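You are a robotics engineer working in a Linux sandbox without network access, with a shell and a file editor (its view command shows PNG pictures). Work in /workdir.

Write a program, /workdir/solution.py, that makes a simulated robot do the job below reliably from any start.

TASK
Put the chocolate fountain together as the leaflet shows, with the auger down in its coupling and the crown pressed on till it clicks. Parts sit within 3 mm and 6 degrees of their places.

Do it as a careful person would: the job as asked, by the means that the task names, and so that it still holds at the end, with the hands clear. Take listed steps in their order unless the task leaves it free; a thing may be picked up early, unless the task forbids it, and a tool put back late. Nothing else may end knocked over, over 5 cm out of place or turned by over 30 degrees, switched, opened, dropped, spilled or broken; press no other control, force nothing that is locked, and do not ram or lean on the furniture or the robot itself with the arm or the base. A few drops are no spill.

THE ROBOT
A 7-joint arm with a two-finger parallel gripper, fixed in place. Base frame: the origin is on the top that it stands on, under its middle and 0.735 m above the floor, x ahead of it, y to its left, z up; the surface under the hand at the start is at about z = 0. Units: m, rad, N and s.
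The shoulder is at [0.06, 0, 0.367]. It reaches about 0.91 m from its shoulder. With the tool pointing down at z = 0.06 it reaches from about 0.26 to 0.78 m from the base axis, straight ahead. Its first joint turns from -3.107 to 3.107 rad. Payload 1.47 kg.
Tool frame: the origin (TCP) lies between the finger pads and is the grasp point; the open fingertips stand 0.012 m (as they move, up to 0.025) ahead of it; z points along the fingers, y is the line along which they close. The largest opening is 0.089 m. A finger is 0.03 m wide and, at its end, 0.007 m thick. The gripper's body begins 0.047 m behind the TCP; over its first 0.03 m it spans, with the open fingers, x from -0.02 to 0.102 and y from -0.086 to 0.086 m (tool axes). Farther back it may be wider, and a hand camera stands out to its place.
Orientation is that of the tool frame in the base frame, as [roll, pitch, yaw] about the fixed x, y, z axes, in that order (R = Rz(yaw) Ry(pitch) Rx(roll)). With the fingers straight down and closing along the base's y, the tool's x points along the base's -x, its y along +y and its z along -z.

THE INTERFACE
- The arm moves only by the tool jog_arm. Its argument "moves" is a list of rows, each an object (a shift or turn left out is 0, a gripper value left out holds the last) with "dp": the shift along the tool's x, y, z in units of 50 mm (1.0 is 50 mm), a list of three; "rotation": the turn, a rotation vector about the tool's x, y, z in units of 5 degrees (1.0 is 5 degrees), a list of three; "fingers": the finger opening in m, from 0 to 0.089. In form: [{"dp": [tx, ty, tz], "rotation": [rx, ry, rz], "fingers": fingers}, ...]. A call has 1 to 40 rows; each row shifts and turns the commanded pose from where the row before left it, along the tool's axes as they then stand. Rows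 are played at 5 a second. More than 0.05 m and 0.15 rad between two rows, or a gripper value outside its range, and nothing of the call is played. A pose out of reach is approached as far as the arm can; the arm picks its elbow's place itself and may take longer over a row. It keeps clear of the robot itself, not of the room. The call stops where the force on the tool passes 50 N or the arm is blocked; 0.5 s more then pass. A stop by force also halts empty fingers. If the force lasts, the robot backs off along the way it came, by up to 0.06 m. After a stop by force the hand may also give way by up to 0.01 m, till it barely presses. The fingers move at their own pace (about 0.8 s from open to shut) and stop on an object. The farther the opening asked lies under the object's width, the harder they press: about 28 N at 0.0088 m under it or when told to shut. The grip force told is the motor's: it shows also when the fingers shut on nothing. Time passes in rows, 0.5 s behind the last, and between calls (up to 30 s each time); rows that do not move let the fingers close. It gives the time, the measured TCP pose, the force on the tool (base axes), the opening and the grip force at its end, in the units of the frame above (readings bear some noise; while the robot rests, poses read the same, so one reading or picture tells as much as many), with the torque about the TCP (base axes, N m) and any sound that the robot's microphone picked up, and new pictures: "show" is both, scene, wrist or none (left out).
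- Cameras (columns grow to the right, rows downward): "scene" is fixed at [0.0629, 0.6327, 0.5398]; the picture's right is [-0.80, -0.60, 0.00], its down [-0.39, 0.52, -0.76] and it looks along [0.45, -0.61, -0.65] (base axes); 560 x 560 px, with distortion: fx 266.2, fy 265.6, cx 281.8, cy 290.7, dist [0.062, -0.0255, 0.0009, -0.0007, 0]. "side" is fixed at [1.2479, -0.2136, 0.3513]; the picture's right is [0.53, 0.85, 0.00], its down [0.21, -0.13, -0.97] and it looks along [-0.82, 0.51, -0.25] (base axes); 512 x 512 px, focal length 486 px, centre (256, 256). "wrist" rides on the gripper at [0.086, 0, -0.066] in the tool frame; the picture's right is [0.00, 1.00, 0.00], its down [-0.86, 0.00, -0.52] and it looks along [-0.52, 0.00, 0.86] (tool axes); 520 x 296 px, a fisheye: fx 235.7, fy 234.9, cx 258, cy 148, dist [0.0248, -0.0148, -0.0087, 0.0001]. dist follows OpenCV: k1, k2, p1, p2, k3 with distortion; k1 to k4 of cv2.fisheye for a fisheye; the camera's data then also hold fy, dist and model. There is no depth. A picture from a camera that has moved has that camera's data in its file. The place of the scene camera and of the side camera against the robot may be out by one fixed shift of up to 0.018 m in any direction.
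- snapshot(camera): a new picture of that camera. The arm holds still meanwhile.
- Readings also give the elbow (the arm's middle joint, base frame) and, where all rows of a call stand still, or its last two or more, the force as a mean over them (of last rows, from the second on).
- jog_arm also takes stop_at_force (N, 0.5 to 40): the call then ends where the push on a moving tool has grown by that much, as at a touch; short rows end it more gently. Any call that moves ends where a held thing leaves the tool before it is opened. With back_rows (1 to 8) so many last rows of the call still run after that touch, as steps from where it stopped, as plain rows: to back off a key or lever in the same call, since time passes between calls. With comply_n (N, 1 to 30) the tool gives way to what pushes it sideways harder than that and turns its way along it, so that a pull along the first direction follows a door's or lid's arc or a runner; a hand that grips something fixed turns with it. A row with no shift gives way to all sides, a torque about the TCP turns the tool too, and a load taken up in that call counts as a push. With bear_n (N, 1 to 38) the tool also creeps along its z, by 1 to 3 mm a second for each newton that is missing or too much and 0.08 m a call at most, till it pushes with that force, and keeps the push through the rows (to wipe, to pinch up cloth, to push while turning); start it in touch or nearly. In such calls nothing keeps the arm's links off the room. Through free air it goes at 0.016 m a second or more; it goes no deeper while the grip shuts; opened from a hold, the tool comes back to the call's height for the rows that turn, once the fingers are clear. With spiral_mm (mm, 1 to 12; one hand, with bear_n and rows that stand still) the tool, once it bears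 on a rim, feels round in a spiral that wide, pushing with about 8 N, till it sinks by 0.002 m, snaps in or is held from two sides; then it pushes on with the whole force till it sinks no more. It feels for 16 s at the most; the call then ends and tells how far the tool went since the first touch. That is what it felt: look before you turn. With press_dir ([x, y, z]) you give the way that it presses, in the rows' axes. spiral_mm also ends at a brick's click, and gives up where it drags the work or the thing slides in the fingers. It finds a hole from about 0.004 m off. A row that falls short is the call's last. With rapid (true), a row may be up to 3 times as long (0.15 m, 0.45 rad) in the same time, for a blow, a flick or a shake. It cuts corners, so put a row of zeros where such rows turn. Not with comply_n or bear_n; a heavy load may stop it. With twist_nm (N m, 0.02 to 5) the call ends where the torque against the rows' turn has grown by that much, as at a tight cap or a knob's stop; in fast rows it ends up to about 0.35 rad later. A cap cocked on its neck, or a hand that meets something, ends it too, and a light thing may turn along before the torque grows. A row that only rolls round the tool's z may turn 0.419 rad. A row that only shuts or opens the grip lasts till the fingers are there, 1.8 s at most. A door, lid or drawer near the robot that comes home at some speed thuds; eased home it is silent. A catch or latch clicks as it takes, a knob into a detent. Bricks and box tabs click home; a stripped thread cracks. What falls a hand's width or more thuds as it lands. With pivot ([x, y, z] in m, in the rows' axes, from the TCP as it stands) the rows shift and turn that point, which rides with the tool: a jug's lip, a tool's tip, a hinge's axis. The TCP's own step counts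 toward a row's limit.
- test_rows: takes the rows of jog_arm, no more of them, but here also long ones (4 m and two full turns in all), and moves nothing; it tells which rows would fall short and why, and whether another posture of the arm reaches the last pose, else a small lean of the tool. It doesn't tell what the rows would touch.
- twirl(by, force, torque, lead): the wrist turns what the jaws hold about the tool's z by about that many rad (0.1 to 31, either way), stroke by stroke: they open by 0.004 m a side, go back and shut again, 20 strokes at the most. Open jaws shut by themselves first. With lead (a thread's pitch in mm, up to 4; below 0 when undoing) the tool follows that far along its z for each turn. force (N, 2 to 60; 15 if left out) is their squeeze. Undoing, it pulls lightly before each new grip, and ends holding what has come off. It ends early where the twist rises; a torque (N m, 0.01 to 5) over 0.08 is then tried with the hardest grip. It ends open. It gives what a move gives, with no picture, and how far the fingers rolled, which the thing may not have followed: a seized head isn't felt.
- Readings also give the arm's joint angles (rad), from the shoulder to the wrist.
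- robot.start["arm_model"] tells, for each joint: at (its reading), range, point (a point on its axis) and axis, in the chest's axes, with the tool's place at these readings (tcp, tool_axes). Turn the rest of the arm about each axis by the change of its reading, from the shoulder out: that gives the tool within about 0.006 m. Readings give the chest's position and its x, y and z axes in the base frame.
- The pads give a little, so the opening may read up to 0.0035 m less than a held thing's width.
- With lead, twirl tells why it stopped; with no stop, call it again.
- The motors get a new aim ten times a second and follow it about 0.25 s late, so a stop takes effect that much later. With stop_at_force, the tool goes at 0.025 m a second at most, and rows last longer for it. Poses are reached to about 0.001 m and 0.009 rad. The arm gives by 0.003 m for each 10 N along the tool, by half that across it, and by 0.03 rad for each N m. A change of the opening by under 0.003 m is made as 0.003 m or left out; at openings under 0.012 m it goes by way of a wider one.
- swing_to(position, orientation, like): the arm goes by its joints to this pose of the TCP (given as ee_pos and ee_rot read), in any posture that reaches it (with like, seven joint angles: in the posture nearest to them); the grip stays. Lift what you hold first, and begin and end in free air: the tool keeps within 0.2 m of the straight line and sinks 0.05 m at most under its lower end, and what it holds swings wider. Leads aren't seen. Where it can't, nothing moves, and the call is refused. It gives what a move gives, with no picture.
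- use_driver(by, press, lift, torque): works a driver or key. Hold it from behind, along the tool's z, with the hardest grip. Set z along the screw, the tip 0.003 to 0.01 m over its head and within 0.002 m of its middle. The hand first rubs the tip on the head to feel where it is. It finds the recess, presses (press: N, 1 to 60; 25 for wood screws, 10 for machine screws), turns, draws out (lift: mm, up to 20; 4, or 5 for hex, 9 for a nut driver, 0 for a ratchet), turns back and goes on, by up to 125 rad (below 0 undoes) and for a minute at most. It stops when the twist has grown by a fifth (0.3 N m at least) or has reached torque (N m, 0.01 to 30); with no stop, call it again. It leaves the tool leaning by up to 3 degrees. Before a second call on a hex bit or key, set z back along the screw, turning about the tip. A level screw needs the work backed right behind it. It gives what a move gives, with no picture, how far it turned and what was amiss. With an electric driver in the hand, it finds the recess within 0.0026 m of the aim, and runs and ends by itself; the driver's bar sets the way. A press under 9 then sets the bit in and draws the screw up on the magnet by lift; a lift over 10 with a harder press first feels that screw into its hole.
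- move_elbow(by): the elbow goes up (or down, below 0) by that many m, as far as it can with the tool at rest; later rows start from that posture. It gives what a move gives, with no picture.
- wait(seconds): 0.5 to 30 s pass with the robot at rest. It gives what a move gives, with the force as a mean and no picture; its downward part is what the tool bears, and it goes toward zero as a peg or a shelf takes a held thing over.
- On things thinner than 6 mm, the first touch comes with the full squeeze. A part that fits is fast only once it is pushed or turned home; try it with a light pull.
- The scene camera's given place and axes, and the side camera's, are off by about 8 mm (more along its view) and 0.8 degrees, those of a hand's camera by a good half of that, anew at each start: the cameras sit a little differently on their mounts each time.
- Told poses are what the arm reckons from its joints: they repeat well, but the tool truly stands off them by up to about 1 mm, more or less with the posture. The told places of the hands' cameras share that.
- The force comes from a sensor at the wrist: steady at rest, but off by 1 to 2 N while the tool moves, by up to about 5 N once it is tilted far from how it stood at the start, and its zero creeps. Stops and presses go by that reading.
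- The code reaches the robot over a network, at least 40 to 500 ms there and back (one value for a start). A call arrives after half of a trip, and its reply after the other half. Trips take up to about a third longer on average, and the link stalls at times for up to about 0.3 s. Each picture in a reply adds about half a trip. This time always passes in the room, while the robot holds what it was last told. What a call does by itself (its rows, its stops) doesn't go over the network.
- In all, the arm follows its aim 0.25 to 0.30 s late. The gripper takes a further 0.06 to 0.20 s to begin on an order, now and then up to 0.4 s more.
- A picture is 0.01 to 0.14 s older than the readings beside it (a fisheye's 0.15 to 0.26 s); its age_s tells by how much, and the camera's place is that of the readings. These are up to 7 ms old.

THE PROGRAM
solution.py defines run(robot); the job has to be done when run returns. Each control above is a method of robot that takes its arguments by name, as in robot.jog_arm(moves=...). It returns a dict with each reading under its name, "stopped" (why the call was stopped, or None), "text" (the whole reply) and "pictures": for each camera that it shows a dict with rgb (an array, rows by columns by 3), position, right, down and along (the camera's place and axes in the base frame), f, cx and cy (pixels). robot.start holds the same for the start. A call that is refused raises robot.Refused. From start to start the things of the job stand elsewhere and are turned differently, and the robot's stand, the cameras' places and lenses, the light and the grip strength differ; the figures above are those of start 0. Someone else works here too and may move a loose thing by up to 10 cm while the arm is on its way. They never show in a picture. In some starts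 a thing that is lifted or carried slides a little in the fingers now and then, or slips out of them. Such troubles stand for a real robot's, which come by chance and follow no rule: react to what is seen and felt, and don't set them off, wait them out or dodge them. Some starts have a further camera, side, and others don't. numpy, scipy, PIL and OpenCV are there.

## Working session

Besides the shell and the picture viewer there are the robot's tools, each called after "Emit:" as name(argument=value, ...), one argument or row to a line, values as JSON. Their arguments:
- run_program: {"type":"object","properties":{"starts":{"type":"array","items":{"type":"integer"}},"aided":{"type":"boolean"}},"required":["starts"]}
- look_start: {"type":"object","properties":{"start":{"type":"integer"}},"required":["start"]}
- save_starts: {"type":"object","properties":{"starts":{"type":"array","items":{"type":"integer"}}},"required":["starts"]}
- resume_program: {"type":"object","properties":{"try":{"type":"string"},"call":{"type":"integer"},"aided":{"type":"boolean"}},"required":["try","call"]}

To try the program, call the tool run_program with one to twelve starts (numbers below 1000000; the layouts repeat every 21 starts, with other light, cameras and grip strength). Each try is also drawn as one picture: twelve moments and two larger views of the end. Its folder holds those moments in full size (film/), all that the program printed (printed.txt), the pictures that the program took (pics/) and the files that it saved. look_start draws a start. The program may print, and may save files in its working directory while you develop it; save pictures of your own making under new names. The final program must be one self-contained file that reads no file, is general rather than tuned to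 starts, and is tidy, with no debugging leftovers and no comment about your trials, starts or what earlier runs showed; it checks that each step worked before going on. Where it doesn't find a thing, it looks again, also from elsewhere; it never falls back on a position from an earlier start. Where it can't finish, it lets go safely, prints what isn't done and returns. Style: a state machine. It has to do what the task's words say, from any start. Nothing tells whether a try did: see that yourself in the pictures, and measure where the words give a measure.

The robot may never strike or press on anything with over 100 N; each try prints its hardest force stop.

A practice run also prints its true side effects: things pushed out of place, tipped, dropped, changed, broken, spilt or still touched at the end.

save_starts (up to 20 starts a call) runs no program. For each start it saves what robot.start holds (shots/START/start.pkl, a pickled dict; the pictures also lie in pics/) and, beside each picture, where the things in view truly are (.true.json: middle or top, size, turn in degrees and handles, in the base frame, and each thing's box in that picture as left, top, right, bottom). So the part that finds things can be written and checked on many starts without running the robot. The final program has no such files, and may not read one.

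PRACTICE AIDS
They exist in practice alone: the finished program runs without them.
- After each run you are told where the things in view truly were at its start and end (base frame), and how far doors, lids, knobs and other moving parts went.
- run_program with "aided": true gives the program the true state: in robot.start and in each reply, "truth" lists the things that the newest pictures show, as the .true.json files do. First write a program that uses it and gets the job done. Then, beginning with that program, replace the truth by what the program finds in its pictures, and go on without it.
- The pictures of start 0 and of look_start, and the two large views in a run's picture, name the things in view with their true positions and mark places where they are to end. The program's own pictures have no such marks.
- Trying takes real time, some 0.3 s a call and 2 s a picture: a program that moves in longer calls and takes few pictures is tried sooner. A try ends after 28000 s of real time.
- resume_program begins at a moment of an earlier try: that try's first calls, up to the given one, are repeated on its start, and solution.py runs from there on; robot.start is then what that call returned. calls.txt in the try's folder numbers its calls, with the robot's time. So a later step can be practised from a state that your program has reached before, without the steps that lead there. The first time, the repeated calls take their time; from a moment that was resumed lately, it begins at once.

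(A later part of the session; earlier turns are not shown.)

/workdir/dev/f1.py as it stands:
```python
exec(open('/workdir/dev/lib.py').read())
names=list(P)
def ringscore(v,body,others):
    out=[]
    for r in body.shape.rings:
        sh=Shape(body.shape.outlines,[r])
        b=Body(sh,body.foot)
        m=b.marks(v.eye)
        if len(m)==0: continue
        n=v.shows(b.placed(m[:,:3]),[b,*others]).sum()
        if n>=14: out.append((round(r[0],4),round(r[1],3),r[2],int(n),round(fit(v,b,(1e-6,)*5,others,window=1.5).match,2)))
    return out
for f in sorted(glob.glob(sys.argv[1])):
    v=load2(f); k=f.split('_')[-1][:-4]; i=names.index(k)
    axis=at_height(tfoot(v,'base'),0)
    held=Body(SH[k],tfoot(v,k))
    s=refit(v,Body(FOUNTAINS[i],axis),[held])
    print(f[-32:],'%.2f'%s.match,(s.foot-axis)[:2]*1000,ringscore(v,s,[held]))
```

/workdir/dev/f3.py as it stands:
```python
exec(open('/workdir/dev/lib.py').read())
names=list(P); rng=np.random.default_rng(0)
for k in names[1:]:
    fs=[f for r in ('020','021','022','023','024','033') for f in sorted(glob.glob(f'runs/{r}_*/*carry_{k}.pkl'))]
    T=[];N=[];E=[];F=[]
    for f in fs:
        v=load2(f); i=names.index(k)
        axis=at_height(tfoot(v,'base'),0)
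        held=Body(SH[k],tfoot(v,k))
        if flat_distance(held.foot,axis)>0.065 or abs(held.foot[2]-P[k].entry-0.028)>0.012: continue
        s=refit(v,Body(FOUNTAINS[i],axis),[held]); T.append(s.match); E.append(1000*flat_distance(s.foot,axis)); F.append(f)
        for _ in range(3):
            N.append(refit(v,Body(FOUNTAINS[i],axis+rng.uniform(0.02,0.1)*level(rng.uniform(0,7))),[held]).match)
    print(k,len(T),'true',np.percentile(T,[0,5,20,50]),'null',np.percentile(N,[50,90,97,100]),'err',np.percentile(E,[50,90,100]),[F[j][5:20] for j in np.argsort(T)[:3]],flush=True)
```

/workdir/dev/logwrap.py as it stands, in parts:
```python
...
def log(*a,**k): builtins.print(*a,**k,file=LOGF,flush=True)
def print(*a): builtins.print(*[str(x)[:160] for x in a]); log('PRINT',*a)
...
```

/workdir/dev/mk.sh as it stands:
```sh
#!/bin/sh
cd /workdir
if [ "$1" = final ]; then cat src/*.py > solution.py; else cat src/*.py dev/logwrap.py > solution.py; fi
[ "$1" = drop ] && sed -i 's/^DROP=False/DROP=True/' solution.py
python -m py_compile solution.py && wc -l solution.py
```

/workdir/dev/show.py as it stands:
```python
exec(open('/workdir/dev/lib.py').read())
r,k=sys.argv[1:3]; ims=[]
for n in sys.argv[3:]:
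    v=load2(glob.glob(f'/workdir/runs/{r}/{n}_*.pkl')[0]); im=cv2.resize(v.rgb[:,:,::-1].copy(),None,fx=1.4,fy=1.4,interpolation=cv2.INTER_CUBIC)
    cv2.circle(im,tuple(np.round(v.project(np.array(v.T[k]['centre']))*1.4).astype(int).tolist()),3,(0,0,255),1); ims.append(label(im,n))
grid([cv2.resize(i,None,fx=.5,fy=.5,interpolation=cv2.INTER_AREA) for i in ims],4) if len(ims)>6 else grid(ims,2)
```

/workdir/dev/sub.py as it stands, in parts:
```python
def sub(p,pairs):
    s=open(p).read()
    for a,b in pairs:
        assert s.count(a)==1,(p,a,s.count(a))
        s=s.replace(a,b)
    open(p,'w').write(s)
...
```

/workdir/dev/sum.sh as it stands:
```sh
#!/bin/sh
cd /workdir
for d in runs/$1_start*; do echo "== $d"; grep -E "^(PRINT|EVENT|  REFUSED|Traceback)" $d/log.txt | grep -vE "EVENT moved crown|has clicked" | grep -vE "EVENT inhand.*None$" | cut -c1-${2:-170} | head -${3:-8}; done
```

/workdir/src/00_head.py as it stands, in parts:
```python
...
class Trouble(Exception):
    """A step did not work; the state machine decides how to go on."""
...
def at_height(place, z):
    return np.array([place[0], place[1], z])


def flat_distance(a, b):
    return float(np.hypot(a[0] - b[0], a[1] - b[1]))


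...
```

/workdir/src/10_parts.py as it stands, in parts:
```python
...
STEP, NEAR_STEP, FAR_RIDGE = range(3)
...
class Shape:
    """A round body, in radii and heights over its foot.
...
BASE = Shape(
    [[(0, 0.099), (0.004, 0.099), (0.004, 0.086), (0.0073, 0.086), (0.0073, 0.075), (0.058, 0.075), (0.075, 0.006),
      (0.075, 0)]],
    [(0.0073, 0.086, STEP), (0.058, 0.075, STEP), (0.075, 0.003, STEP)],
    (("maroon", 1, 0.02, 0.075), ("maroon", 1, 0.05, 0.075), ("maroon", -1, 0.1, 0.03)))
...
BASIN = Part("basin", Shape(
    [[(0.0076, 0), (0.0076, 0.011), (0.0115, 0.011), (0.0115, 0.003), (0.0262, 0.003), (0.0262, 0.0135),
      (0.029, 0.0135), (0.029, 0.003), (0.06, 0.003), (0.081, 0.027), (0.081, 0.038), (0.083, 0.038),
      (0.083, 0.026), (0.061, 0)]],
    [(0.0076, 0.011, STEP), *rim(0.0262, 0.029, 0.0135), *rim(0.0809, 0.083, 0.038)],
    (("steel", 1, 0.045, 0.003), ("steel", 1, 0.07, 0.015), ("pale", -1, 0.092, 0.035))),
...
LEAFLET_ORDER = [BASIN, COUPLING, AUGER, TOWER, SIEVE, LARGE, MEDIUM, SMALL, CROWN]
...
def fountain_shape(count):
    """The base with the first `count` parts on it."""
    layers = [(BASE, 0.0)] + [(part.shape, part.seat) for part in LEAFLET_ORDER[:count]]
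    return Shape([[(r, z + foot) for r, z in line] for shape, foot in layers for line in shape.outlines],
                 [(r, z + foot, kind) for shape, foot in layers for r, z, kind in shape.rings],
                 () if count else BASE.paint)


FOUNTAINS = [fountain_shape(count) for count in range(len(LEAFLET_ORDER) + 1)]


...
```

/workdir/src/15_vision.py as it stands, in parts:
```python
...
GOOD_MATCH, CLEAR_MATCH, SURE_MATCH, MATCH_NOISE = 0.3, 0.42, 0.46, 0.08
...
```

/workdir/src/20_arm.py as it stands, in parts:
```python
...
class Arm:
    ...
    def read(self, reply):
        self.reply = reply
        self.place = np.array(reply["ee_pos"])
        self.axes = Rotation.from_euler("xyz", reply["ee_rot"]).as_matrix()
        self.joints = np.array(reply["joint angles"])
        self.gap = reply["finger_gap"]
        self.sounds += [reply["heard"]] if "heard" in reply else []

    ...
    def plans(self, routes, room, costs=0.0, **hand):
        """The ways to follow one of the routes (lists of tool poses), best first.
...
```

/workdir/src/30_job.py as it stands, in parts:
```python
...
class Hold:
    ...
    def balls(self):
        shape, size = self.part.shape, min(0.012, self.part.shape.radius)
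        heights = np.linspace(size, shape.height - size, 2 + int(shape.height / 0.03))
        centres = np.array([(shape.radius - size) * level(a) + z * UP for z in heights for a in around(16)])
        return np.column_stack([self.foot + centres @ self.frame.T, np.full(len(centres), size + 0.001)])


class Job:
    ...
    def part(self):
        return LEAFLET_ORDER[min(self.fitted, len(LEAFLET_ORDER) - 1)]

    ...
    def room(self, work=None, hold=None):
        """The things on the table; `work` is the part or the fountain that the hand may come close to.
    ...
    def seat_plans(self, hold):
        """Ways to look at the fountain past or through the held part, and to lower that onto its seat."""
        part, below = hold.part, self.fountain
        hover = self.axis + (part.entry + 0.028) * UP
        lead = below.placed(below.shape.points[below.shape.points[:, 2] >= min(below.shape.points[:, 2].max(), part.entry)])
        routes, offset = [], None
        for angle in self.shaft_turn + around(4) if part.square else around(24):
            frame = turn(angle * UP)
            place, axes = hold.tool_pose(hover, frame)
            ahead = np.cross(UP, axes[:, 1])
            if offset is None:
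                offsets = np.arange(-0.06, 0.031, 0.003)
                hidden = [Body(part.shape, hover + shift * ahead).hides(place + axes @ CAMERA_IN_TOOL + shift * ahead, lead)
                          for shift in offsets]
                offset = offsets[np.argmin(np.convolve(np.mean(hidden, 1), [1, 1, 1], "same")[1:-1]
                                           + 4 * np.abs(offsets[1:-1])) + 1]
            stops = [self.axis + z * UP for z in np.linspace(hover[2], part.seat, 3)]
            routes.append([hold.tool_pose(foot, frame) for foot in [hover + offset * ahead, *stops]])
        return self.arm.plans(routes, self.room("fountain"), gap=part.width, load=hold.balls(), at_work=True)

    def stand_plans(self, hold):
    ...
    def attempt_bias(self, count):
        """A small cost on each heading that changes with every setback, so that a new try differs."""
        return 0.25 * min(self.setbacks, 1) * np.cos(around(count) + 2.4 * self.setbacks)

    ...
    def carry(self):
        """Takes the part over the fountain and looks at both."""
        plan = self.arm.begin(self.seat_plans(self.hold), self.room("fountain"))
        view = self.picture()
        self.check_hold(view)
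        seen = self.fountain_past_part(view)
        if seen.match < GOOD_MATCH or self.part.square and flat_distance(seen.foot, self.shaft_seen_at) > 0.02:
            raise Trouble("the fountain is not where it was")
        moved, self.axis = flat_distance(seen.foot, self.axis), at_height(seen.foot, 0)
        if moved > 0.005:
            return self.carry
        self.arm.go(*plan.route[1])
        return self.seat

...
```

```bash
cd /workdir; export OMP_NUM_THREADS=1; cat dev/sub.py; python - <<'E'
exec(open('/workdir/dev/sub.py').read())
sub('/workdir/src/10_parts.py',[('''    """The base with the first `count` parts on it."""
    layers = [(BASE, 0.0)] + [(part.shape, part.seat) for part in LEAFLET_ORDER[:count]]
    return Shape([[(r, z + foot) for r, z in line] for shape, foot in layers for line in shape.outlines],
                 [(r, z + foot, kind) for shape, foot in layers for r, z, kind in shape.rings],
                 () if count else BASE.paint)


FOUNTAINS = [fountain_shape(count) for count in range(len(LEAFLET_ORDER) + 1)]
''','''    """The base with the first `count` parts on it. Over the table, the basin's inner edges show better than its rims."""
    layers = [(BASE, 0.0)] + [(part.shape, part.seat) for part in LEAFLET_ORDER[:count]]
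    inner_edges = [(0.0262, BASIN.seat + 0.0135, STEP), (0.0809, BASIN.seat + 0.038, STEP)]
    return Shape([[(r, z + foot) for r, z in line] for shape, foot in layers for line in shape.outlines],
                 [(r, z + foot, kind) for shape, foot in layers for r, z, kind in shape.rings] + inner_edges)


FOUNTAINS = [BASE] + [fountain_shape(count + 1) for count in range(len(LEAFLET_ORDER))]
''')])
E
time python dev/f3.py; dev/sum.sh 033 200 12
```

```text
def sub(p,pairs):
    s=open(p).read()
    for a,b in pairs:
        assert s.count(a)==1,(p,a,s.count(a))
        s=s.replace(a,b)
    open(p,'w').write(s)
def between(p,a,b,new):
    s=open(p).read(); i=s.index(a); j=s.index(b,i); open(p,'w').write(s[:i]+new+s[j:])
coupling 43 true [0.43 0.5  0.61 0.67] null [0.13 0.18 0.22 0.39] err [0.76 1.34 1.98] ['021_start58/082', '021_start58/086', '033_start87/083']
auger 42 true [0.58 0.61 0.71 0.75] null [0.15 0.19 0.2  0.26] err [0.84 1.34 1.9 ] ['021_start58/118', '023_start78/111', '033_start92/114']
tower 42 true [0.37 0.38 0.42 0.55] null [0.16 0.2  0.22 0.24] err [0.94 1.7  2.39] ['033_start87/250', '033_start87/143', '033_start87/176']
sieve 30 true [0.35 0.36 0.42 0.48] null [0.21 0.26 0.29 0.33] err [0.9  1.33 2.93] ['033_start84/175', '033_start83/225', '023_start78/214']
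large 27 true [0.33 0.38 0.42 0.49] null [0.26 0.31 0.33 0.34] err [1.1  2.48 2.93] ['033_start80/207', '033_start84/206', '023_start79/207']
medium 27 true [0.4  0.42 0.45 0.5 ] null [0.2  0.28 0.33 0.38] err [1.08 2.1  3.42] ['023_start78/275', '033_start85/301', '033_start86/290']
small 25 true [0.48 0.51 0.56 0.62] null [0.18 0.27 0.29 0.32] err [0.84 1.32 1.97] ['023_start78/306', '033_start84/268', '033_start80/269']
crown 22 true [0.57 0.58 0.6  0.64] null [0.21 0.27 0.31 0.36] err [0.84 1.59 2.65] ['033_start80/298', '033_start84/297', '023_start78/341']
== runs/033_start80
== runs/033_start81
EVENT moved auger 70 153.5 [0.681, -0.226, 0.071] [0.673, -0.234, 0.072] -177.0 -178.0 10 tcp [0.7168, -0.2283, 0.0454]
EVENT moved auger 76 159.3 [0.673, -0.234, 0.072] [0.681, -0.226, 0.071] -177.0 -177.0 1 tcp [0.7144, -0.2293, 0.0408]
== runs/033_start82
  REFUSED swing_to [-0.827, -0.325, 0.091, 2.159, 0.03, 1.306, 2.391] -> [ 0.2716 -0.9253  0.      1.8768 -0.328   1.7388  0.5341] [ 0.2742 -0.0262  0.6691] it found no way there; nothing moved
== runs/033_start83
EVENT moved drive coupling 99 187.5 [0.252, 0.224, 0.017] [0.257, 0.314, 0.017] 117.0 122.0 0 tcp [0.2526, 0.2224, 0.0447]
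PRINT grasp, drive coupling: it has moved
== runs/033_start84
== runs/033_start85
PRINT lift, basin: a move was stopped: stopped in row 3: the held thing left the tool; the commanded pose is now the measured one
EVENT moved medium tier 261 395.9 [0.345, -0.754, 0.019] [0.319, -0.68, 0.019] -90.0 -99.0 0 tcp [0.3423, -0.7507, 0.0553]
PRINT grasp, medium tier: it has moved
== runs/033_start86
PRINT lift, tower: a move was stopped: stopped in row 3: the held thing left the tool; the commanded pose is now the measured one
EVENT inhand tower 163 249.1 [-95.0, 15.4, 52.5] tilt 0 [0.245, 0.365, 0.084] gap 0.0205 the held thing left the tool; the commanded pose is now the measured one
PRINT carry, tower: a swing was stopped: the held thing left the tool; the commanded pose is now the measured one
EVENT inhand crown 345 472.9 [-172.2, -0.9, 188.0] tilt 171 [0.561, 0.185, 0.023] gap 0.0436 the held thing left the tool; the commanded pose is now the measured one
PRINT carry, crown: a swing was stopped: the held thing left the tool; the commanded pose is now the measured one
  REFUSED swing_to [-0.028, 0.702, 0.08, 1.981, 1.285, 0.925, -2.555] -> [0.1506 0.7374 0.     1.7027 1.0815 0.7154 1.1245] [0.67   0.1856 0.1249] it found no way there; nothing moved
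== runs/033_start87
  REFUSED swing_to [-0.578, -0.127, 0.97, 1.843, -0.463, 1.688, -1.016] -> [ 0.2695 -0.9268  0.      1.8778 -0.3271  1.7387  0.5327] [ 0.2742 -0.0262  0.6691] it found no way there; nothing moved
PRINT carry, tower: the fountain is not where it was
PRINT carry, tower: the fountain is not where it was
PRINT carry, tower: the fountain is not where it was
PRINT carry, tower: the fountain is not where it was
PRINT carry, tower: the fountain is not where it was
PRINT carry, tower: the fountain is not where it was
PRINT carry, tower: the fountain is not where it was
PRINT Not done: the tower is not fitted, the lump sieve is not fitted, the large tier is not fitted, the medium tier is not fitted, the small tier is not fitted, the crown is not fitted
== runs/033_start88
== runs/033_start91
EVENT moved large tier 195 339.3 [0.695, 0.277, 0.019] [0.721, 0.261, 0.019] 2.0 -2.0 0 tcp [0.6972, 0.2736, 0.0573]
PRINT grasp, large tier: a move was stopped: it fell short
== runs/033_start92
== runs/033_start93
real	4m5.102s
user	3m44.316s
sys	0m20.642s
```

```bash
cd /workdir; export OMP_NUM_THREADS=1; python dev/f1.py 'runs/033_start8[0345]/*carry_large.pkl'; python dev/f1.py 'runs/033_start8[034]/*carry_sieve.pkl';  python dev/show.py 033_start80 base 174 207 238 269 2>&1 | tail -1; ls runs/033_start80 | grep carry; python - <<'E'
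import glob,re,collections
C=collections.Counter()
for f in sorted(glob.glob('/workdir/runs/0[23][0-4]_*/log.txt')):
    L=open(f).read().split('STATE ')
    for b in L:
        if b.startswith('seat'):
            part=b.split(' t ')[0][5:]
            ls=[l for l in b.split('\n') if "'stop_at_force': 4" in l]
            if not ls: continue
            ok='stopped' in ls[-1] or 'push' in ls[-1]
            C[part,ok]+=1
            if not ok: print(f[14:26],part,ls[-1][:200])
print(C)
E
```

```text
/033_start80/207_carry_large.pkl 0.33 [-0.19 -0.07] [(0.0064, 0.234, 0, 39, 0.47), (0.0123, 0.239, 0, 42, 0.22), (0.0164, 0.239, 0, 44, 0.36), (0.0294, 0.104, 0, 29, 0.26), (0.0449, 0.079, 0, 31, 0.33)]
/033_start83/258_carry_large.pkl 0.41 [ 0.83 -1.87] [(0.0064, 0.234, 0, 39, 0.23), (0.0123, 0.239, 0, 42, 0.37), (0.0164, 0.239, 0, 44, 0.59), (0.0294, 0.104, 0, 24, 0.16), (0.0449, 0.079, 0, 21, 0.76)]
/033_start84/206_carry_large.pkl 0.36 [-1.05 -2.1 ] [(0.0064, 0.234, 0, 39, 0.32), (0.0123, 0.239, 0, 42, 0.31), (0.0164, 0.239, 0, 44, 0.39), (0.0294, 0.104, 0, 28, 0.38), (0.0449, 0.079, 0, 31, 0.46)]
/033_start85/246_carry_large.pkl 0.47 [0.46 1.62] [(0.0064, 0.234, 0, 39, 0.38), (0.0123, 0.239, 0, 42, 0.19), (0.0164, 0.239, 0, 44, 0.7), (0.0294, 0.104, 0, 27, 0.16), (0.0449, 0.079, 0, 40, 0.83)]
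/033_start80/174_carry_sieve.pkl 0.39 [-0.97  0.21] [(0.0276, 0.088, 2, 19, 0.06), (0.0064, 0.234, 0, 39, 0.43), (0.0123, 0.239, 0, 42, 0.42), (0.0164, 0.239, 0, 44, 0.35), (0.0262, 0.088, 0, 18, 0.56)]
/033_start83/225_carry_sieve.pkl 0.36 [ 0.02 -0.18] [(0.0276, 0.088, 2, 23, 0.11), (0.0064, 0.234, 0, 39, 0.42), (0.0123, 0.239, 0, 42, 0.36), (0.0164, 0.239, 0, 44, 0.37), (0.0262, 0.088, 0, 15, 0.55)]
/033_start84/175_carry_sieve.pkl 0.35 [-0.31 -0.21] [(0.0064, 0.234, 0, 39, 0.61), (0.0123, 0.239, 0, 42, 0.26), (0.0164, 0.239, 0, 44, 0.15)]
IndexError: list index out of range
049_carry_basin.pkl
080_carry_coupling.pkl
111_carry_auger.pkl
141_carry_tower.pkl
174_carry_sieve.pkl
207_carry_large.pkl
237_carry_medium.pkl
269_carry_small.pkl
298_carry_crown.pkl
021_start56/ auger   #109 jog_a {'stop_at_force': 4} t192.8 p[0.4941, 0.1993, 0.2478] F[-0.7, -0.6, 3.4] g0.0128  
021_start57/ tower   #253 jog_a {'stop_at_force': 4} t401.1 p[0.4868, -0.2085, 0.2373] F[-0.8, -0.3, 2.2] g0.0331  
021_start58/ auger   #121 jog_a {'stop_at_force': 4} t212.5 p[0.5082, -0.1423, 0.2483] F[0.5, -0.9, 0.4] g0.0129  
022_start64/ medium tier   #302 jog_a {'stop_at_force': 4} t385.6 p[0.2622, -0.4082, 0.1964] F[-1.4, -1.2, 0.5] g0.0467  
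022_start65/ tower   #155 jog_a {'stop_at_force': 4} t238.0 p[0.4119, 0.2595, 0.2373] F[-0.7, 0.0, 2.5] g0.0331  
022_start67/ lump sieve   #202 jog_a {'stop_at_force': 4} t289.7 p[0.4688, 0.2551, 0.1182] F[-2.4, -0.7, 3.1] g0.0571  
023_start68/ tower   #165 jog_a {'stop_at_force': 4} t282.0 p[0.4945, 0.1302, 0.2377] F[0.2, -1.5, 2.2] g0.0337  
023_start69/ lump sieve   #174 jog_a {'stop_at_force': 4} t316.3 p[0.485, -0.2209, 0.1182] F[-0.2, -0.5, 2.5] g0.0572  
023_start72/ lump sieve   #181 jog_a {'stop_at_force': 4} t278.3 p[0.5009, 0.1894, 0.1184] F[-0.4, 0.1, 3.2] g0.0564  
023_start73/ tower   #150 jog_a {'stop_at_force': 4} t239.6 p[0.4126, 0.259, 0.2382] F[-0.8, -0.6, 2.8] g0.0327  
023_start78/ tower   #146 jog_a {'stop_at_force': 4} t221.4 p[0.4903, -0.2056, 0.238] F[-0.6, -0.3, 2.7] g0.0332  
033_start82/ lump sieve   #180 jog_a {'stop_at_force': 4} t316.4 p[0.5054, -0.1492, 0.1229] F[7.0, 0.6, 7.2] g0.0564  
033_start83/ tower   #198 jog_a {'stop_at_force': 4} t315.3 p[0.4604, 0.2602, 0.2374] F[-2.2, -0.5, 2.2] g0.034  
033_start83/ lump sieve   #231 jog_a {'stop_at_force': 4} t362.0 p[0.4686, 0.2544, 0.1181] F[2.1, -1.5, 2.6] g0.0571  
033_start91/ lump sieve   #183 jog_a {'stop_at_force': 4} t320.7 p[0.5179, 0.2046, 0.118] F[-1.1, 0.2, 2.2] g0.0576  
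033_start92/ crown   #307 jog_a {'stop_at_force': 4} t497.8 p[0.4607, 0.2597, 0.2742] F[-0.3, -0.4, 1.0] g0.0549  
Counter({('basin', True): 44, ('drive coupling', True): 42, ('auger', True): 40, ('tower', True): 28, ('large tier', True): 27, ('medium tier', True): 26, ('small tier', True): 25, ('lump sieve', True): 23, ('crown', True): 21, ('tower', False): 6, ('lump sieve', False): 6, ('auger', False): 2, ('medium tier', False): 1, ('crown', False): 1})
```

View /tmp/a.png

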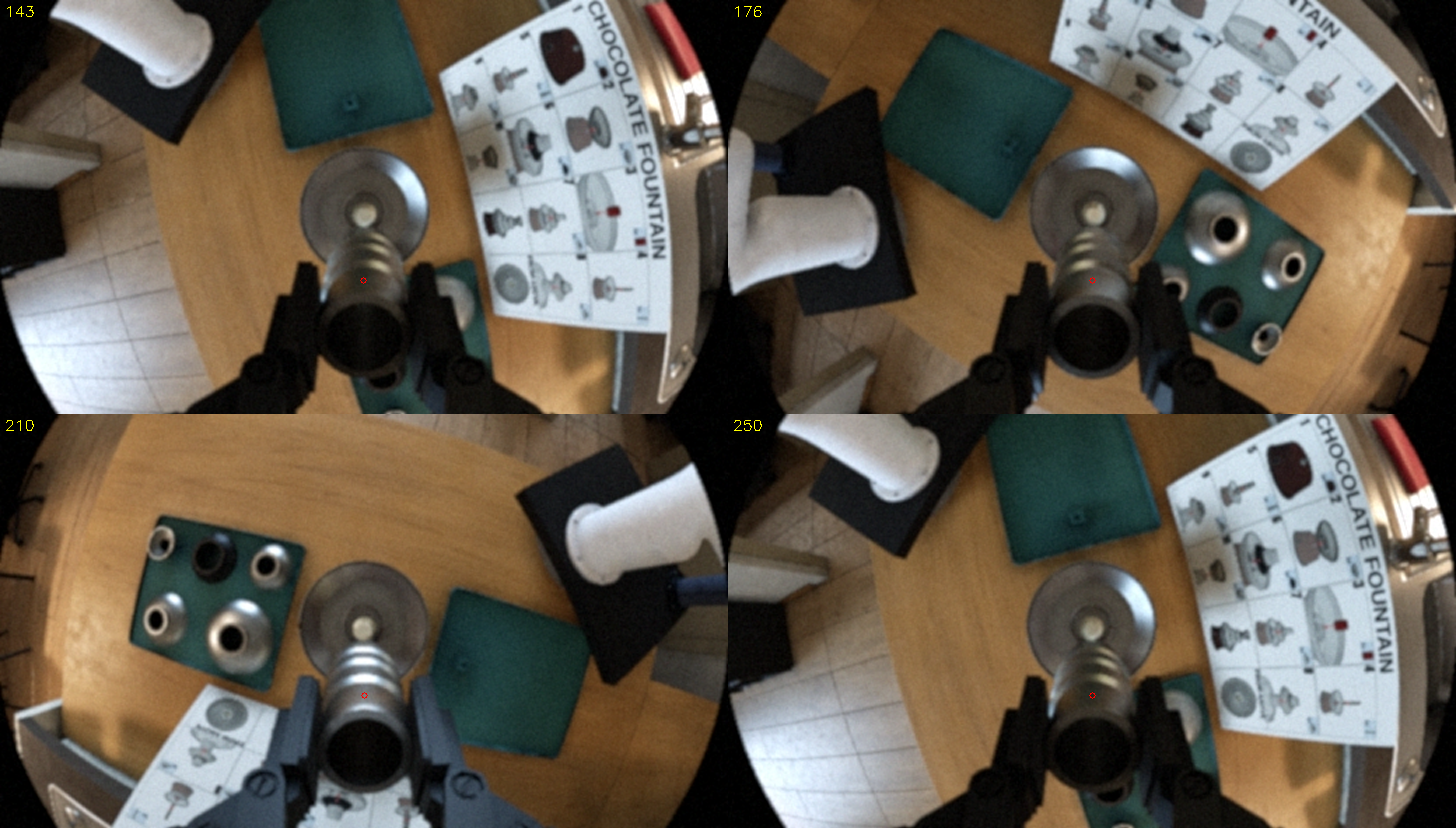

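```bash
cd /workdir; python - <<'E'
exec(open('/workdir/dev/sub.py').read())
sub('/workdir/src/30_job.py',[('''        """Takes the part over the fountain and looks at both."""
''','''        """Takes the part over the fountain and looks at both. On a new try, a fainter fountain will do if it is in place."""
'''),('''        if seen.match < GOOD_MATCH or self.part.square and flat_distance(seen.foot, self.shaft_seen_at) > 0.02:
            raise Trouble("the fountain is not where it was")
        moved, self.axis = flat_distance(seen.foot, self.axis), at_height(seen.foot, 0)
''','''        moved = flat_distance(seen.foot, self.axis)
        enough = GOOD_MATCH * (0.7 if self.setbacks and moved < 0.003 else 1.0)
        if seen.match < enough or self.part.square and flat_distance(seen.foot, self.shaft_seen_at) > 0.02:
            raise Trouble("the fountain is not where it was")
        self.axis = at_height(seen.foot, 0)
'''),('''        return self.arm.plans(routes, self.room("fountain"), gap=part.width, load=hold.balls(), at_work=True)
''','''        return self.arm.plans(routes, self.room("fountain"), self.attempt_bias(len(routes)),
                              gap=part.width, load=hold.balls(), at_work=True)
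''')])
E
dev/mk.sh; grep -n -B12 -A22 "it fell short" runs/033_start91/log.txt | cut -c1-190 | head -70;  grep -n -B12 -A14 "EVENT moved auger 70" runs/033_start81/log.txt | cut -c1-190; python dev/show.py 033_start81 coupling 066 070 074 077; ls runs/033_start81 | grep coupling
```

```text
1870 solution.py
232-  ERR inspect lump sieve axis [-0.0, 0.0] foot [0.0, -1.0, 79.0] tilt 0
233-STATE grasp large tier t 325.8 # 187 cpu 58
234-  #188 jog_a  t328.9 p[0.5632, 0.178, 0.1445] F[-0.8, -0.2, -0.3] g0.0664  
235-  #189 swing ([-0.0, 1.45, 0.34, 0.08, 0.51, 2.46, -2.15], 'dq 0.07') t330.6 p[0.5553, 0.1549, 0.2953] F[-0.6, 0.6, 0.0] g0.0664  
236-  #190 swing ([0.17, 1.13, 0.04, 1.09, 0.87, 1.11, -2.05], 'dq 0.04') t333.2 p[0.6962, 0.2729, 0.0996] F[-0.5, -0.2, -0.2] g0.0664  
237-  #192 wait {'seconds': 0.5} t334.8 p[0.6965, 0.273, 0.1001] F[-0.9, -0.1, 0.0] g0.0664  
238-  #193 snap
239-  #194 jog_a  t336.6 p[0.6966, 0.273, 0.1005] F[-1.0, -0.2, 0.1] g0.0664  
240-EVENT moved large tier 195 339.3 [0.695, 0.277, 0.019] [0.721, 0.261, 0.019] 2.0 -2.0 0 tcp [0.6972, 0.2736, 0.0573]
241-  #195 jog_a {'stop_at_force': 7} t339.3 p[0.6972, 0.2736, 0.0573] F[-1.4, 0.0, 4.5] g0.0669  
242-  #196 jog_a {'stop_at_force': 7} t340.4 p[0.6975, 0.2741, 0.0572] F[-0.5, 0.9, 7.2] g0.0669  
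243-  ERR grasp large tier axis [-0.0, 0.0] seen [-25.6, 16.8, -0.0] tilt 0/0 m 0.71 False
244:PRINT grasp, large tier: a move was stopped: it fell short
245-STATE back_off large tier t 340.4 # 196 cpu 59
246-  #197 jog_a  t341.7 p[0.6975, 0.2741, 0.0571] F[-0.5, 1.0, 6.7] g0.0669  
247-  #198 jog_a  t343.1 p[0.6954, 0.2725, 0.0997] F[-0.8, 0.1, -0.1] g0.0664  
248-  ERR back_off large tier axis [-0.0, 0.0]
249-STATE search large tier t 343.1 # 198 cpu 59
250-  #199 jog_a  t344.8 p[0.6958, 0.2725, 0.1001] F[-0.8, -0.2, 0.0] g0.0883  
251-  #200 swing ([0.17, 0.72, -0.02, 1.38, 0.64, 1.05, -1.75], 'dq 0.02') t346.6 p[0.696, 0.2016, 0.2299] F[-0.5, 0.1, 0.2] g0.0883  
252-  #201 wait {'seconds': 0.5} t347.9 p[0.6958, 0.202, 0.229] F[-0.4, -0.1, 0.1] g0.0883  
253-  #202 snap
254-  #203 swing ([0.71, 0.69, -0.02, 1.26, -0.57, 1.2, 1.69], 'dq 0.02') t353.5 p[0.6366, 0.3368, 0.2893] F[-0.8, -0.1, 0.0] g0.0883  
255-  #204 wait {'seconds': 0.5} t354.8 p[0.6366, 0.3368, 0.2892] F[-0.1, -0.2, 0.0] g0.0883  
256-  #205 snap
257-  #206 swing ([0.01, 1.08, 0.04, 1.19, 0.91, 1.07, -2.08], 'dq 0.04') t362.7 p[0.7206, 0.1738, 0.1011] F[-0.7, 0.1, 0.4] g0.0883  
258-  #207 wait {'seconds': 0.5} t364.0 p[0.7206, 0.174, 0.1014] F[-0.6, 0.1, 0.0] g0.0883  
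259-  #208 snap
260-  #209 swing ([-0.0, 0.82, 0.04, 1.23, 0.84, 1.22, -1.9], 'dq 0.00') t367.2 p[0.7208, 0.1731, 0.2506] F[-0.5, 0.2, 0.1] g0.0883  
261-  #210 swing ([0.71, 1.04, 0.0, 1.25, -0.98, 1.05, 2.1], 'dq 0.01') t373.6 p[0.6582, 0.324, 0.1014] F[-0.2, -0.5, 0.0] g0.0883  
262-  #211 wait {'seconds': 0.5} t374.9 p[0.6582, 0.3241, 0.1013] F[-0.3, -0.3, 0.0] g0.0883  
263-  #212 snap
264-  ERR search large tier axis [-0.0, 0.0] seen [-0.0, -0.1, 0.0] tilt 0/0 m 0.00 False
265-STATE grasp large tier t 374.9 # 212 cpu 67
266-  #213 jog_a  t382.1 p[0.6582, 0.3241, 0.1013] F[-0.1, -0.5, 0.3] g0.0664  
70-  ERR seat basin axis [0.2, 0.4]
71-STATE inspect basin t 139.3 # 60 cpu 51
72-  #61 wait {'seconds': 0.5} t140.5 p[0.4901, -0.21, 0.1678] F[0.1, 0.1, 0.1] g0.0724  
73-  #62 snap
74-  ERR inspect basin axis [0.5, 0.0] foot [0.0, 0.0, 75.0] tilt 0
75-STATE grasp drive coupling t 140.5 # 62 cpu 51
76-  #63 jog_a  t144.8 p[0.4901, -0.21, 0.1678] F[-0.2, 0.2, 0.3] g0.0272  
77-  #64 swing ([0.04, 0.99, -0.01, 1.1, -0.78, 1.34, 2.07], 'dq 0.01') t146.8 p[0.7077, -0.141, 0.1815] F[0.1, 0.0, -0.2] g0.0272  
78-  #65 swing ([-0.06, 1.27, 0.02, 0.87, -0.85, 1.27, 2.08], 'dq 0.02') t148.1 p[0.7227, -0.1881, 0.0815] F[0.1, 0.4, 0.1] g0.0272  
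79-  #67 wait {'seconds': 0.5} t149.3 p[0.7231, -0.1884, 0.0818] F[0.3, 0.2, -0.1] g0.0272  
80-  #68 snap
81-  #69 jog_a  t150.6 p[0.7232, -0.1884, 0.0818] F[0.2, 0.3, -0.3] g0.0272  
82:EVENT moved auger 70 153.5 [0.681, -0.226, 0.071] [0.673, -0.234, 0.072] -177.0 -178.0 10 tcp [0.7168, -0.2283, 0.0454]
83-  #70 jog_a {'stop_at_force': 7} t153.5 p[0.7168, -0.2283, 0.0454] F[3.1, 0.6, 1.1] g0.0268  
84-  #71 wait {'seconds': 0.5} t154.7 p[0.7165, -0.2284, 0.0454] F[2.9, 0.8, 0.8] g0.0272  
85-  #72 snap
86-  #73 jog_a  t155.8 p[0.716, -0.229, 0.0427] F[3.1, 0.5, 1.0] g0.0268  
87-  #74 jog_a  t156.7 p[0.7158, -0.2293, 0.0422] F[3.2, 0.8, 1.5] g0.0272  
88-  #75 jog_a  t158.2 p[0.7142, -0.2292, 0.0406] F[0.3, 0.1, -0.1] g0.0187  
89-EVENT moved auger 76 159.3 [0.673, -0.234, 0.072] [0.681, -0.226, 0.071] -177.0 -177.0 1 tcp [0.7144, -0.2293, 0.0408]
90-  #76 wait {'seconds': 0.5} t159.3 p[0.7144, -0.2293, 0.0408] F[0.2, 0.3, -0.2] g0.0187  
91-  #77 snap
92-  ERR grasp drive coupling axis [0.5, 0.0] held [-0.0, -0.3, 0.0] tilt 0 sq 1.2
93-STATE lift drive coupling t 159.3 # 77 cpu 54
94-  #78 jog_a  t160.8 p[0.7138, -0.229, 0.0708] F[0.1, 0.0, -0.3] g0.0187  
95-  #79 wait {'seconds': 0.5} t162.0 p[0.7142, -0.229, 0.0713] F[0.2, 0.0, -0.2] g0.0187  
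96-  #80 snap
068_grasp_coupling.pkl
072_grasp_coupling.pkl
077_grasp_coupling.pkl
080_lift_coupling.pkl
086_carry_coupling.pkl
093_inspect_coupling.pklTraceback (most recent call last):
  File "/workdir/dev/show.py", line 4, in <module>
    v=load2(glob.glob(f'/workdir/runs/{r}/{n}_*.pkl')[0]); im=cv2.resize(v.rgb[:,:,::-1].copy(),None,fx=1.4,fy=1.4,interpolation=cv2.INTER_CUBIC)
            ~~~~~~~~~~~~~~~~~~~~~~~~~~~~~~~~~~~~~~~~~^^^
IndexError: list index out of range
```

```bash
cd /workdir; grep -H "EVENT moved auger" runs/*/log.txt | cut -c1-190 | head -30; cat dev/why.py; python dev/show.py 033_start81 coupling 068 072 077 080
```

```text
runs/013_start5/log.txt:EVENT moved auger 328 502.7 [0.498, 0.127, 0.168] [0.504, 0.124, 0.168] -135.0 -135.0 8 tcp [0.504, 0.1327, 0.2493]
runs/013_start5/log.txt:EVENT moved auger 329 506.6 [0.504, 0.124, 0.168] [0.494, 0.122, 0.168] -135.0 -135.0 4 tcp [0.5044, 0.1323, 0.2497]
runs/013_start5/log.txt:EVENT moved auger 330 508.1 [0.494, 0.122, 0.168] [0.495, 0.127, 0.168] -135.0 -134.0 0 tcp [0.4995, 0.1292, 0.2687]
runs/014_start18/log.txt:EVENT moved auger 63 121.7 [0.681, -0.226, 0.071] [0.672, -0.234, 0.072] -177.0 -178.0 10 tcp [0.7159, -0.2278, 0.046]
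runs/014_start18/log.txt:EVENT moved auger 217 407.0 [0.759, -0.223, 0.015] [0.765, -0.219, 0.015] -144.0 -144.0 90 tcp [0.6644, -0.2317, 0.1932]
runs/015_start18/log.txt:EVENT moved auger 62 123.6 [0.681, -0.226, 0.071] [0.674, -0.23, 0.072] -177.0 -178.0 8 tcp [0.7165, -0.2278, 0.0464]
runs/016_start7/log.txt:EVENT moved auger 136 252.6 [0.504, 0.218, 0.165] [0.475, 0.238, 0.112] -6.0 -40.0 73 tcp [0.5103, 0.2141, 0.293]
runs/017_start33/log.txt:EVENT moved auger 90 148.0 [0.66, -0.232, 0.071] [0.656, -0.233, 0.072] -180.0 180.0 4 tcp [0.6965, -0.2181, 0.0446]
runs/017_start39/log.txt:EVENT moved auger 81 161.0 [0.681, -0.226, 0.071] [0.674, -0.229, 0.072] -177.0 -177.0 7 tcp [0.7167, -0.2282, 0.0454]
runs/017_start39/log.txt:EVENT moved auger 86 165.7 [0.674, -0.229, 0.072] [0.68, -0.226, 0.071] -177.0 -177.0 0 tcp [0.7148, -0.2284, 0.0399]
runs/020_start52/log.txt:EVENT moved auger 184 295.9 [0.41, 0.26, 0.168] [0.233, 0.321, 0.017] 3.0 -115.0 88 tcp [0.4343, 0.2829, 0.4801]
runs/020_start54/log.txt:EVENT moved auger 64 137.8 [0.66, -0.232, 0.071] [0.657, -0.234, 0.071] -180.0 -180.0 3 tcp [0.6963, -0.2177, 0.0456]
runs/021_start56/log.txt:EVENT moved auger 133 227.6 [0.496, 0.198, 0.168] [0.486, 0.186, 0.169] -135.0 -135.0 12 tcp [0.5389, 0.2408, 0.4266]
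runs/021_start60/log.txt:EVENT moved auger 72 146.3 [0.681, -0.226, 0.071] [0.673, -0.234, 0.072] -177.0 -178.0 10 tcp [0.7163, -0.228, 0.0457]
runs/021_start61/log.txt:EVENT moved auger 138 192.0 [0.509, -0.141, 0.168] [0.509, -0.163, 0.171] -42.0 -44.0 18 tcp [0.5179, -0.1335, 0.4952]
runs/021_start61/log.txt:EVENT moved auger 226 346.0 [0.509, -0.163, 0.171] [0.51, -0.191, 0.157] -44.0 -36.0 44 tcp [0.5078, -0.1404, 0.2964]
runs/021_start61/log.txt:EVENT moved auger 227 363.5 [0.51, -0.191, 0.157] [0.51, -0.207, 0.123] -36.0 -4.0 85 tcp [0.5089, -0.1352, 0.247]
runs/021_start61/log.txt:EVENT moved auger 280 496.2 [0.51, -0.208, 0.123] [0.506, -0.213, 0.123] -5.0 -3.0 84 tcp [0.5096, -0.1421, 0.2855]
runs/021_start61/log.txt:EVENT moved auger 335 617.8 [0.503, -0.215, 0.122] [0.505, -0.207, 0.132] -7.0 -7.0 45 tcp [0.509, -0.1404, 0.249]
runs/021_start61/log.txt:EVENT moved auger 336 635.0 [0.505, -0.207, 0.132] [0.504, -0.202, 0.137] -7.0 -9.0 38 tcp [0.5103, -0.1411, 0.247]
runs/021_start61/log.txt:EVENT moved auger 337 641.7 [0.504, -0.202, 0.137] [0.499, -0.215, 0.122] -9.0 -11.0 59 tcp [0.5097, -0.1419, 0.3953]
runs/021_start61/log.txt:EVENT moved auger 343 654.2 [0.499, -0.215, 0.122] [0.501, -0.208, 0.13] -11.0 -10.0 48 tcp [0.5085, -0.1411, 0.2485]
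runs/021_start61/log.txt:EVENT moved auger 344 671.4 [0.501, -0.208, 0.13] [0.5, -0.202, 0.137] -10.0 -13.0 38 tcp [0.5107, -0.1432, 0.246]
runs/021_start61/log.txt:EVENT moved auger 346 689.8 [0.499, -0.203, 0.136] [0.499, -0.199, 0.141] -13.0 -13.0 34 tcp [0.5089, -0.1456, 0.2445]
runs/021_start61/log.txt:EVENT moved auger 349 715.1 [0.499, -0.197, 0.143] [0.495, -0.214, 0.122] -13.0 -8.0 59 tcp [0.5068, -0.1443, 0.3954]
runs/022_start67/log.txt:EVENT moved auger 208 294.5 [0.461, 0.26, 0.168] [0.464, 0.258, 0.168] -3.0 -3.0 1 tcp [0.472, 0.2526, 0.1188]
runs/022_start67/log.txt:EVENT moved auger 209 296.7 [0.464, 0.258, 0.168] [0.46, 0.26, 0.168] -3.0 -2.0 0 tcp [0.4703, 0.2533, 0.1184]
runs/026_start63/log.txt:EVENT moved auger 150 302.3 [0.462, 0.258, 0.168] [0.461, 0.256, 0.18] 1.0 4.0 0 tcp [0.4617, 0.2575, 0.3948]
runs/026_start63/log.txt:EVENT moved auger 156 316.5 [0.461, 0.256, 0.18] [0.46, 0.26, 0.168] 4.0 -1.0 0 tcp [0.4595, 0.2613, 0.2384]
runs/033_start81/log.txt:EVENT moved auger 70 153.5 [0.681, -0.226, 0.071] [0.673, -0.234, 0.072] -177.0 -178.0 10 tcp [0.7168, -0.2283, 0.0454]
exec(open('dev/lib.py').read())
import json
NAMES={'chocolate fountain base':'base','fountain basin':'basin','drive coupling':'coupling','auger':'auger','fountain tower':'tower','lump sieve':'sieve','large tier':'large','medium tier':'medium','small tier':'small','fountain crown':'crown'}
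class Fake:
    Refused=KeyError
    def __init__(s,st): s.start=st
def job(s):
    T={}
    for f in glob.glob(f'shots/{s}/pics/*.true.json')+glob.glob(f'shots/{s}/*.true.json')+glob.glob(f'shots/{s+21}/pics/*.true.json')+glob.glob(f'shots/{s+21}/*.true.json'):
        j=json.load(open(f)); j=j if isinstance(j,list) else j.get('things',j)
        for t in j:
            if t['name'] in NAMES: T.setdefault(NAMES[t['name']],t)
    J=Job(Fake(pickle.load(open(f'shots/{s}/start.pkl','rb')))); ft=lambda n:np.array([*T[n]['centre'][:2],T[n]['foot_top_z'][0]])
    J.axis=ft('base'); J.shaft_turn=np.radians(T['base']['yaw']); back=level(J.shaft_turn+np.pi/2); J.leaflet=(J.axis+0.175*back,back)
    J.loose={p.name:Body(p.shape,ft(n)) for n,p in P.items() if n in T}
    J.arm.joints=np.array([0,0,0,1.8,0,1.2,0.])
    return J
def comps(self, joints, room, gap=None, load=None, at_work=False):
        tcp, tool, points, axes = self.chain.forward(joints)
        links, link_radii = self.chain.link_balls(tool, points, axes)
        balls = np.vstack([HAND_BALLS, finger_balls(gap or self.gap), self.load if load is None else load])
        hand = tcp[:, None] + balls[:, :3] @ tool.transpose(0, 2, 1)
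        lifted = len(HAND_BALLS) if at_work else len(balls)
        gaps = dict(link=room.gaps(links) - link_radii, linkz=links[..., 2] - link_radii,
                linkself=post_gaps(links[:, :3], ROBOT_POSTS) - link_radii[:3],
                pole=post_gaps(links, ROBOT_POSTS[1:]) - link_radii,
                hand=room.gaps(hand, not at_work) - balls[:, 3], handself=post_gaps(hand, ROBOT_POSTS) - balls[:, 3],
                floor=(hand[..., 2] - balls[:, 3] - TRAY_RIM)[:, :lifted])
        return min((g[0].min(),k,int(g[0].argmin())) for k,g in gaps.items())
if __name__=='__main__':
  for a in sys.argv[1:]:
    s,n,*ls=a.split(':'); J=job(int(s)); p=P[n]
    for q in LEAFLET_ORDER:
        if q is p: break
        J.loose.pop(q.name,None); J.fitted+=1
    b=J.loose[p.name]; print(a,'at',b.foot,'axis',J.axis,'yaw',np.degrees(J.shaft_turn).round())
    print('   others',{k:np.round(v.foot[:2],3).tolist() for k,v in J.loose.items()})
    for lean in ([float(x) for x in ls] or p.leans[:2]):
        h=Hold.planned(p,np.radians(lean)); out=[]
        for ang in around(24):
            pl,ax=h.tool_pose(b.foot,turn(ang*UP)); sd=np.array(J.arm.chain.seeds(pl))
            q,g=J.arm.chain.solve(np.tile(pl,(len(sd),1)),np.tile(ax,(len(sd),1,1)),sd,60)
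            if not g.any(): out.append('%.0f:-'%np.degrees(ang)); continue
            c=max((comps(J.arm,x,J.room(),gap=p.opening,at_work=True),J.arm.chain.strain(x)) for x in q[g])
            out.append('%.0f:%s%d %.0f s%.1f'%(np.degrees(ang),c[0][1],c[0][2],1000*c[0][0],c[1]))
        print('  lean',lean,'onward',len(J.seat_plans(h)),' '.join(out))
```

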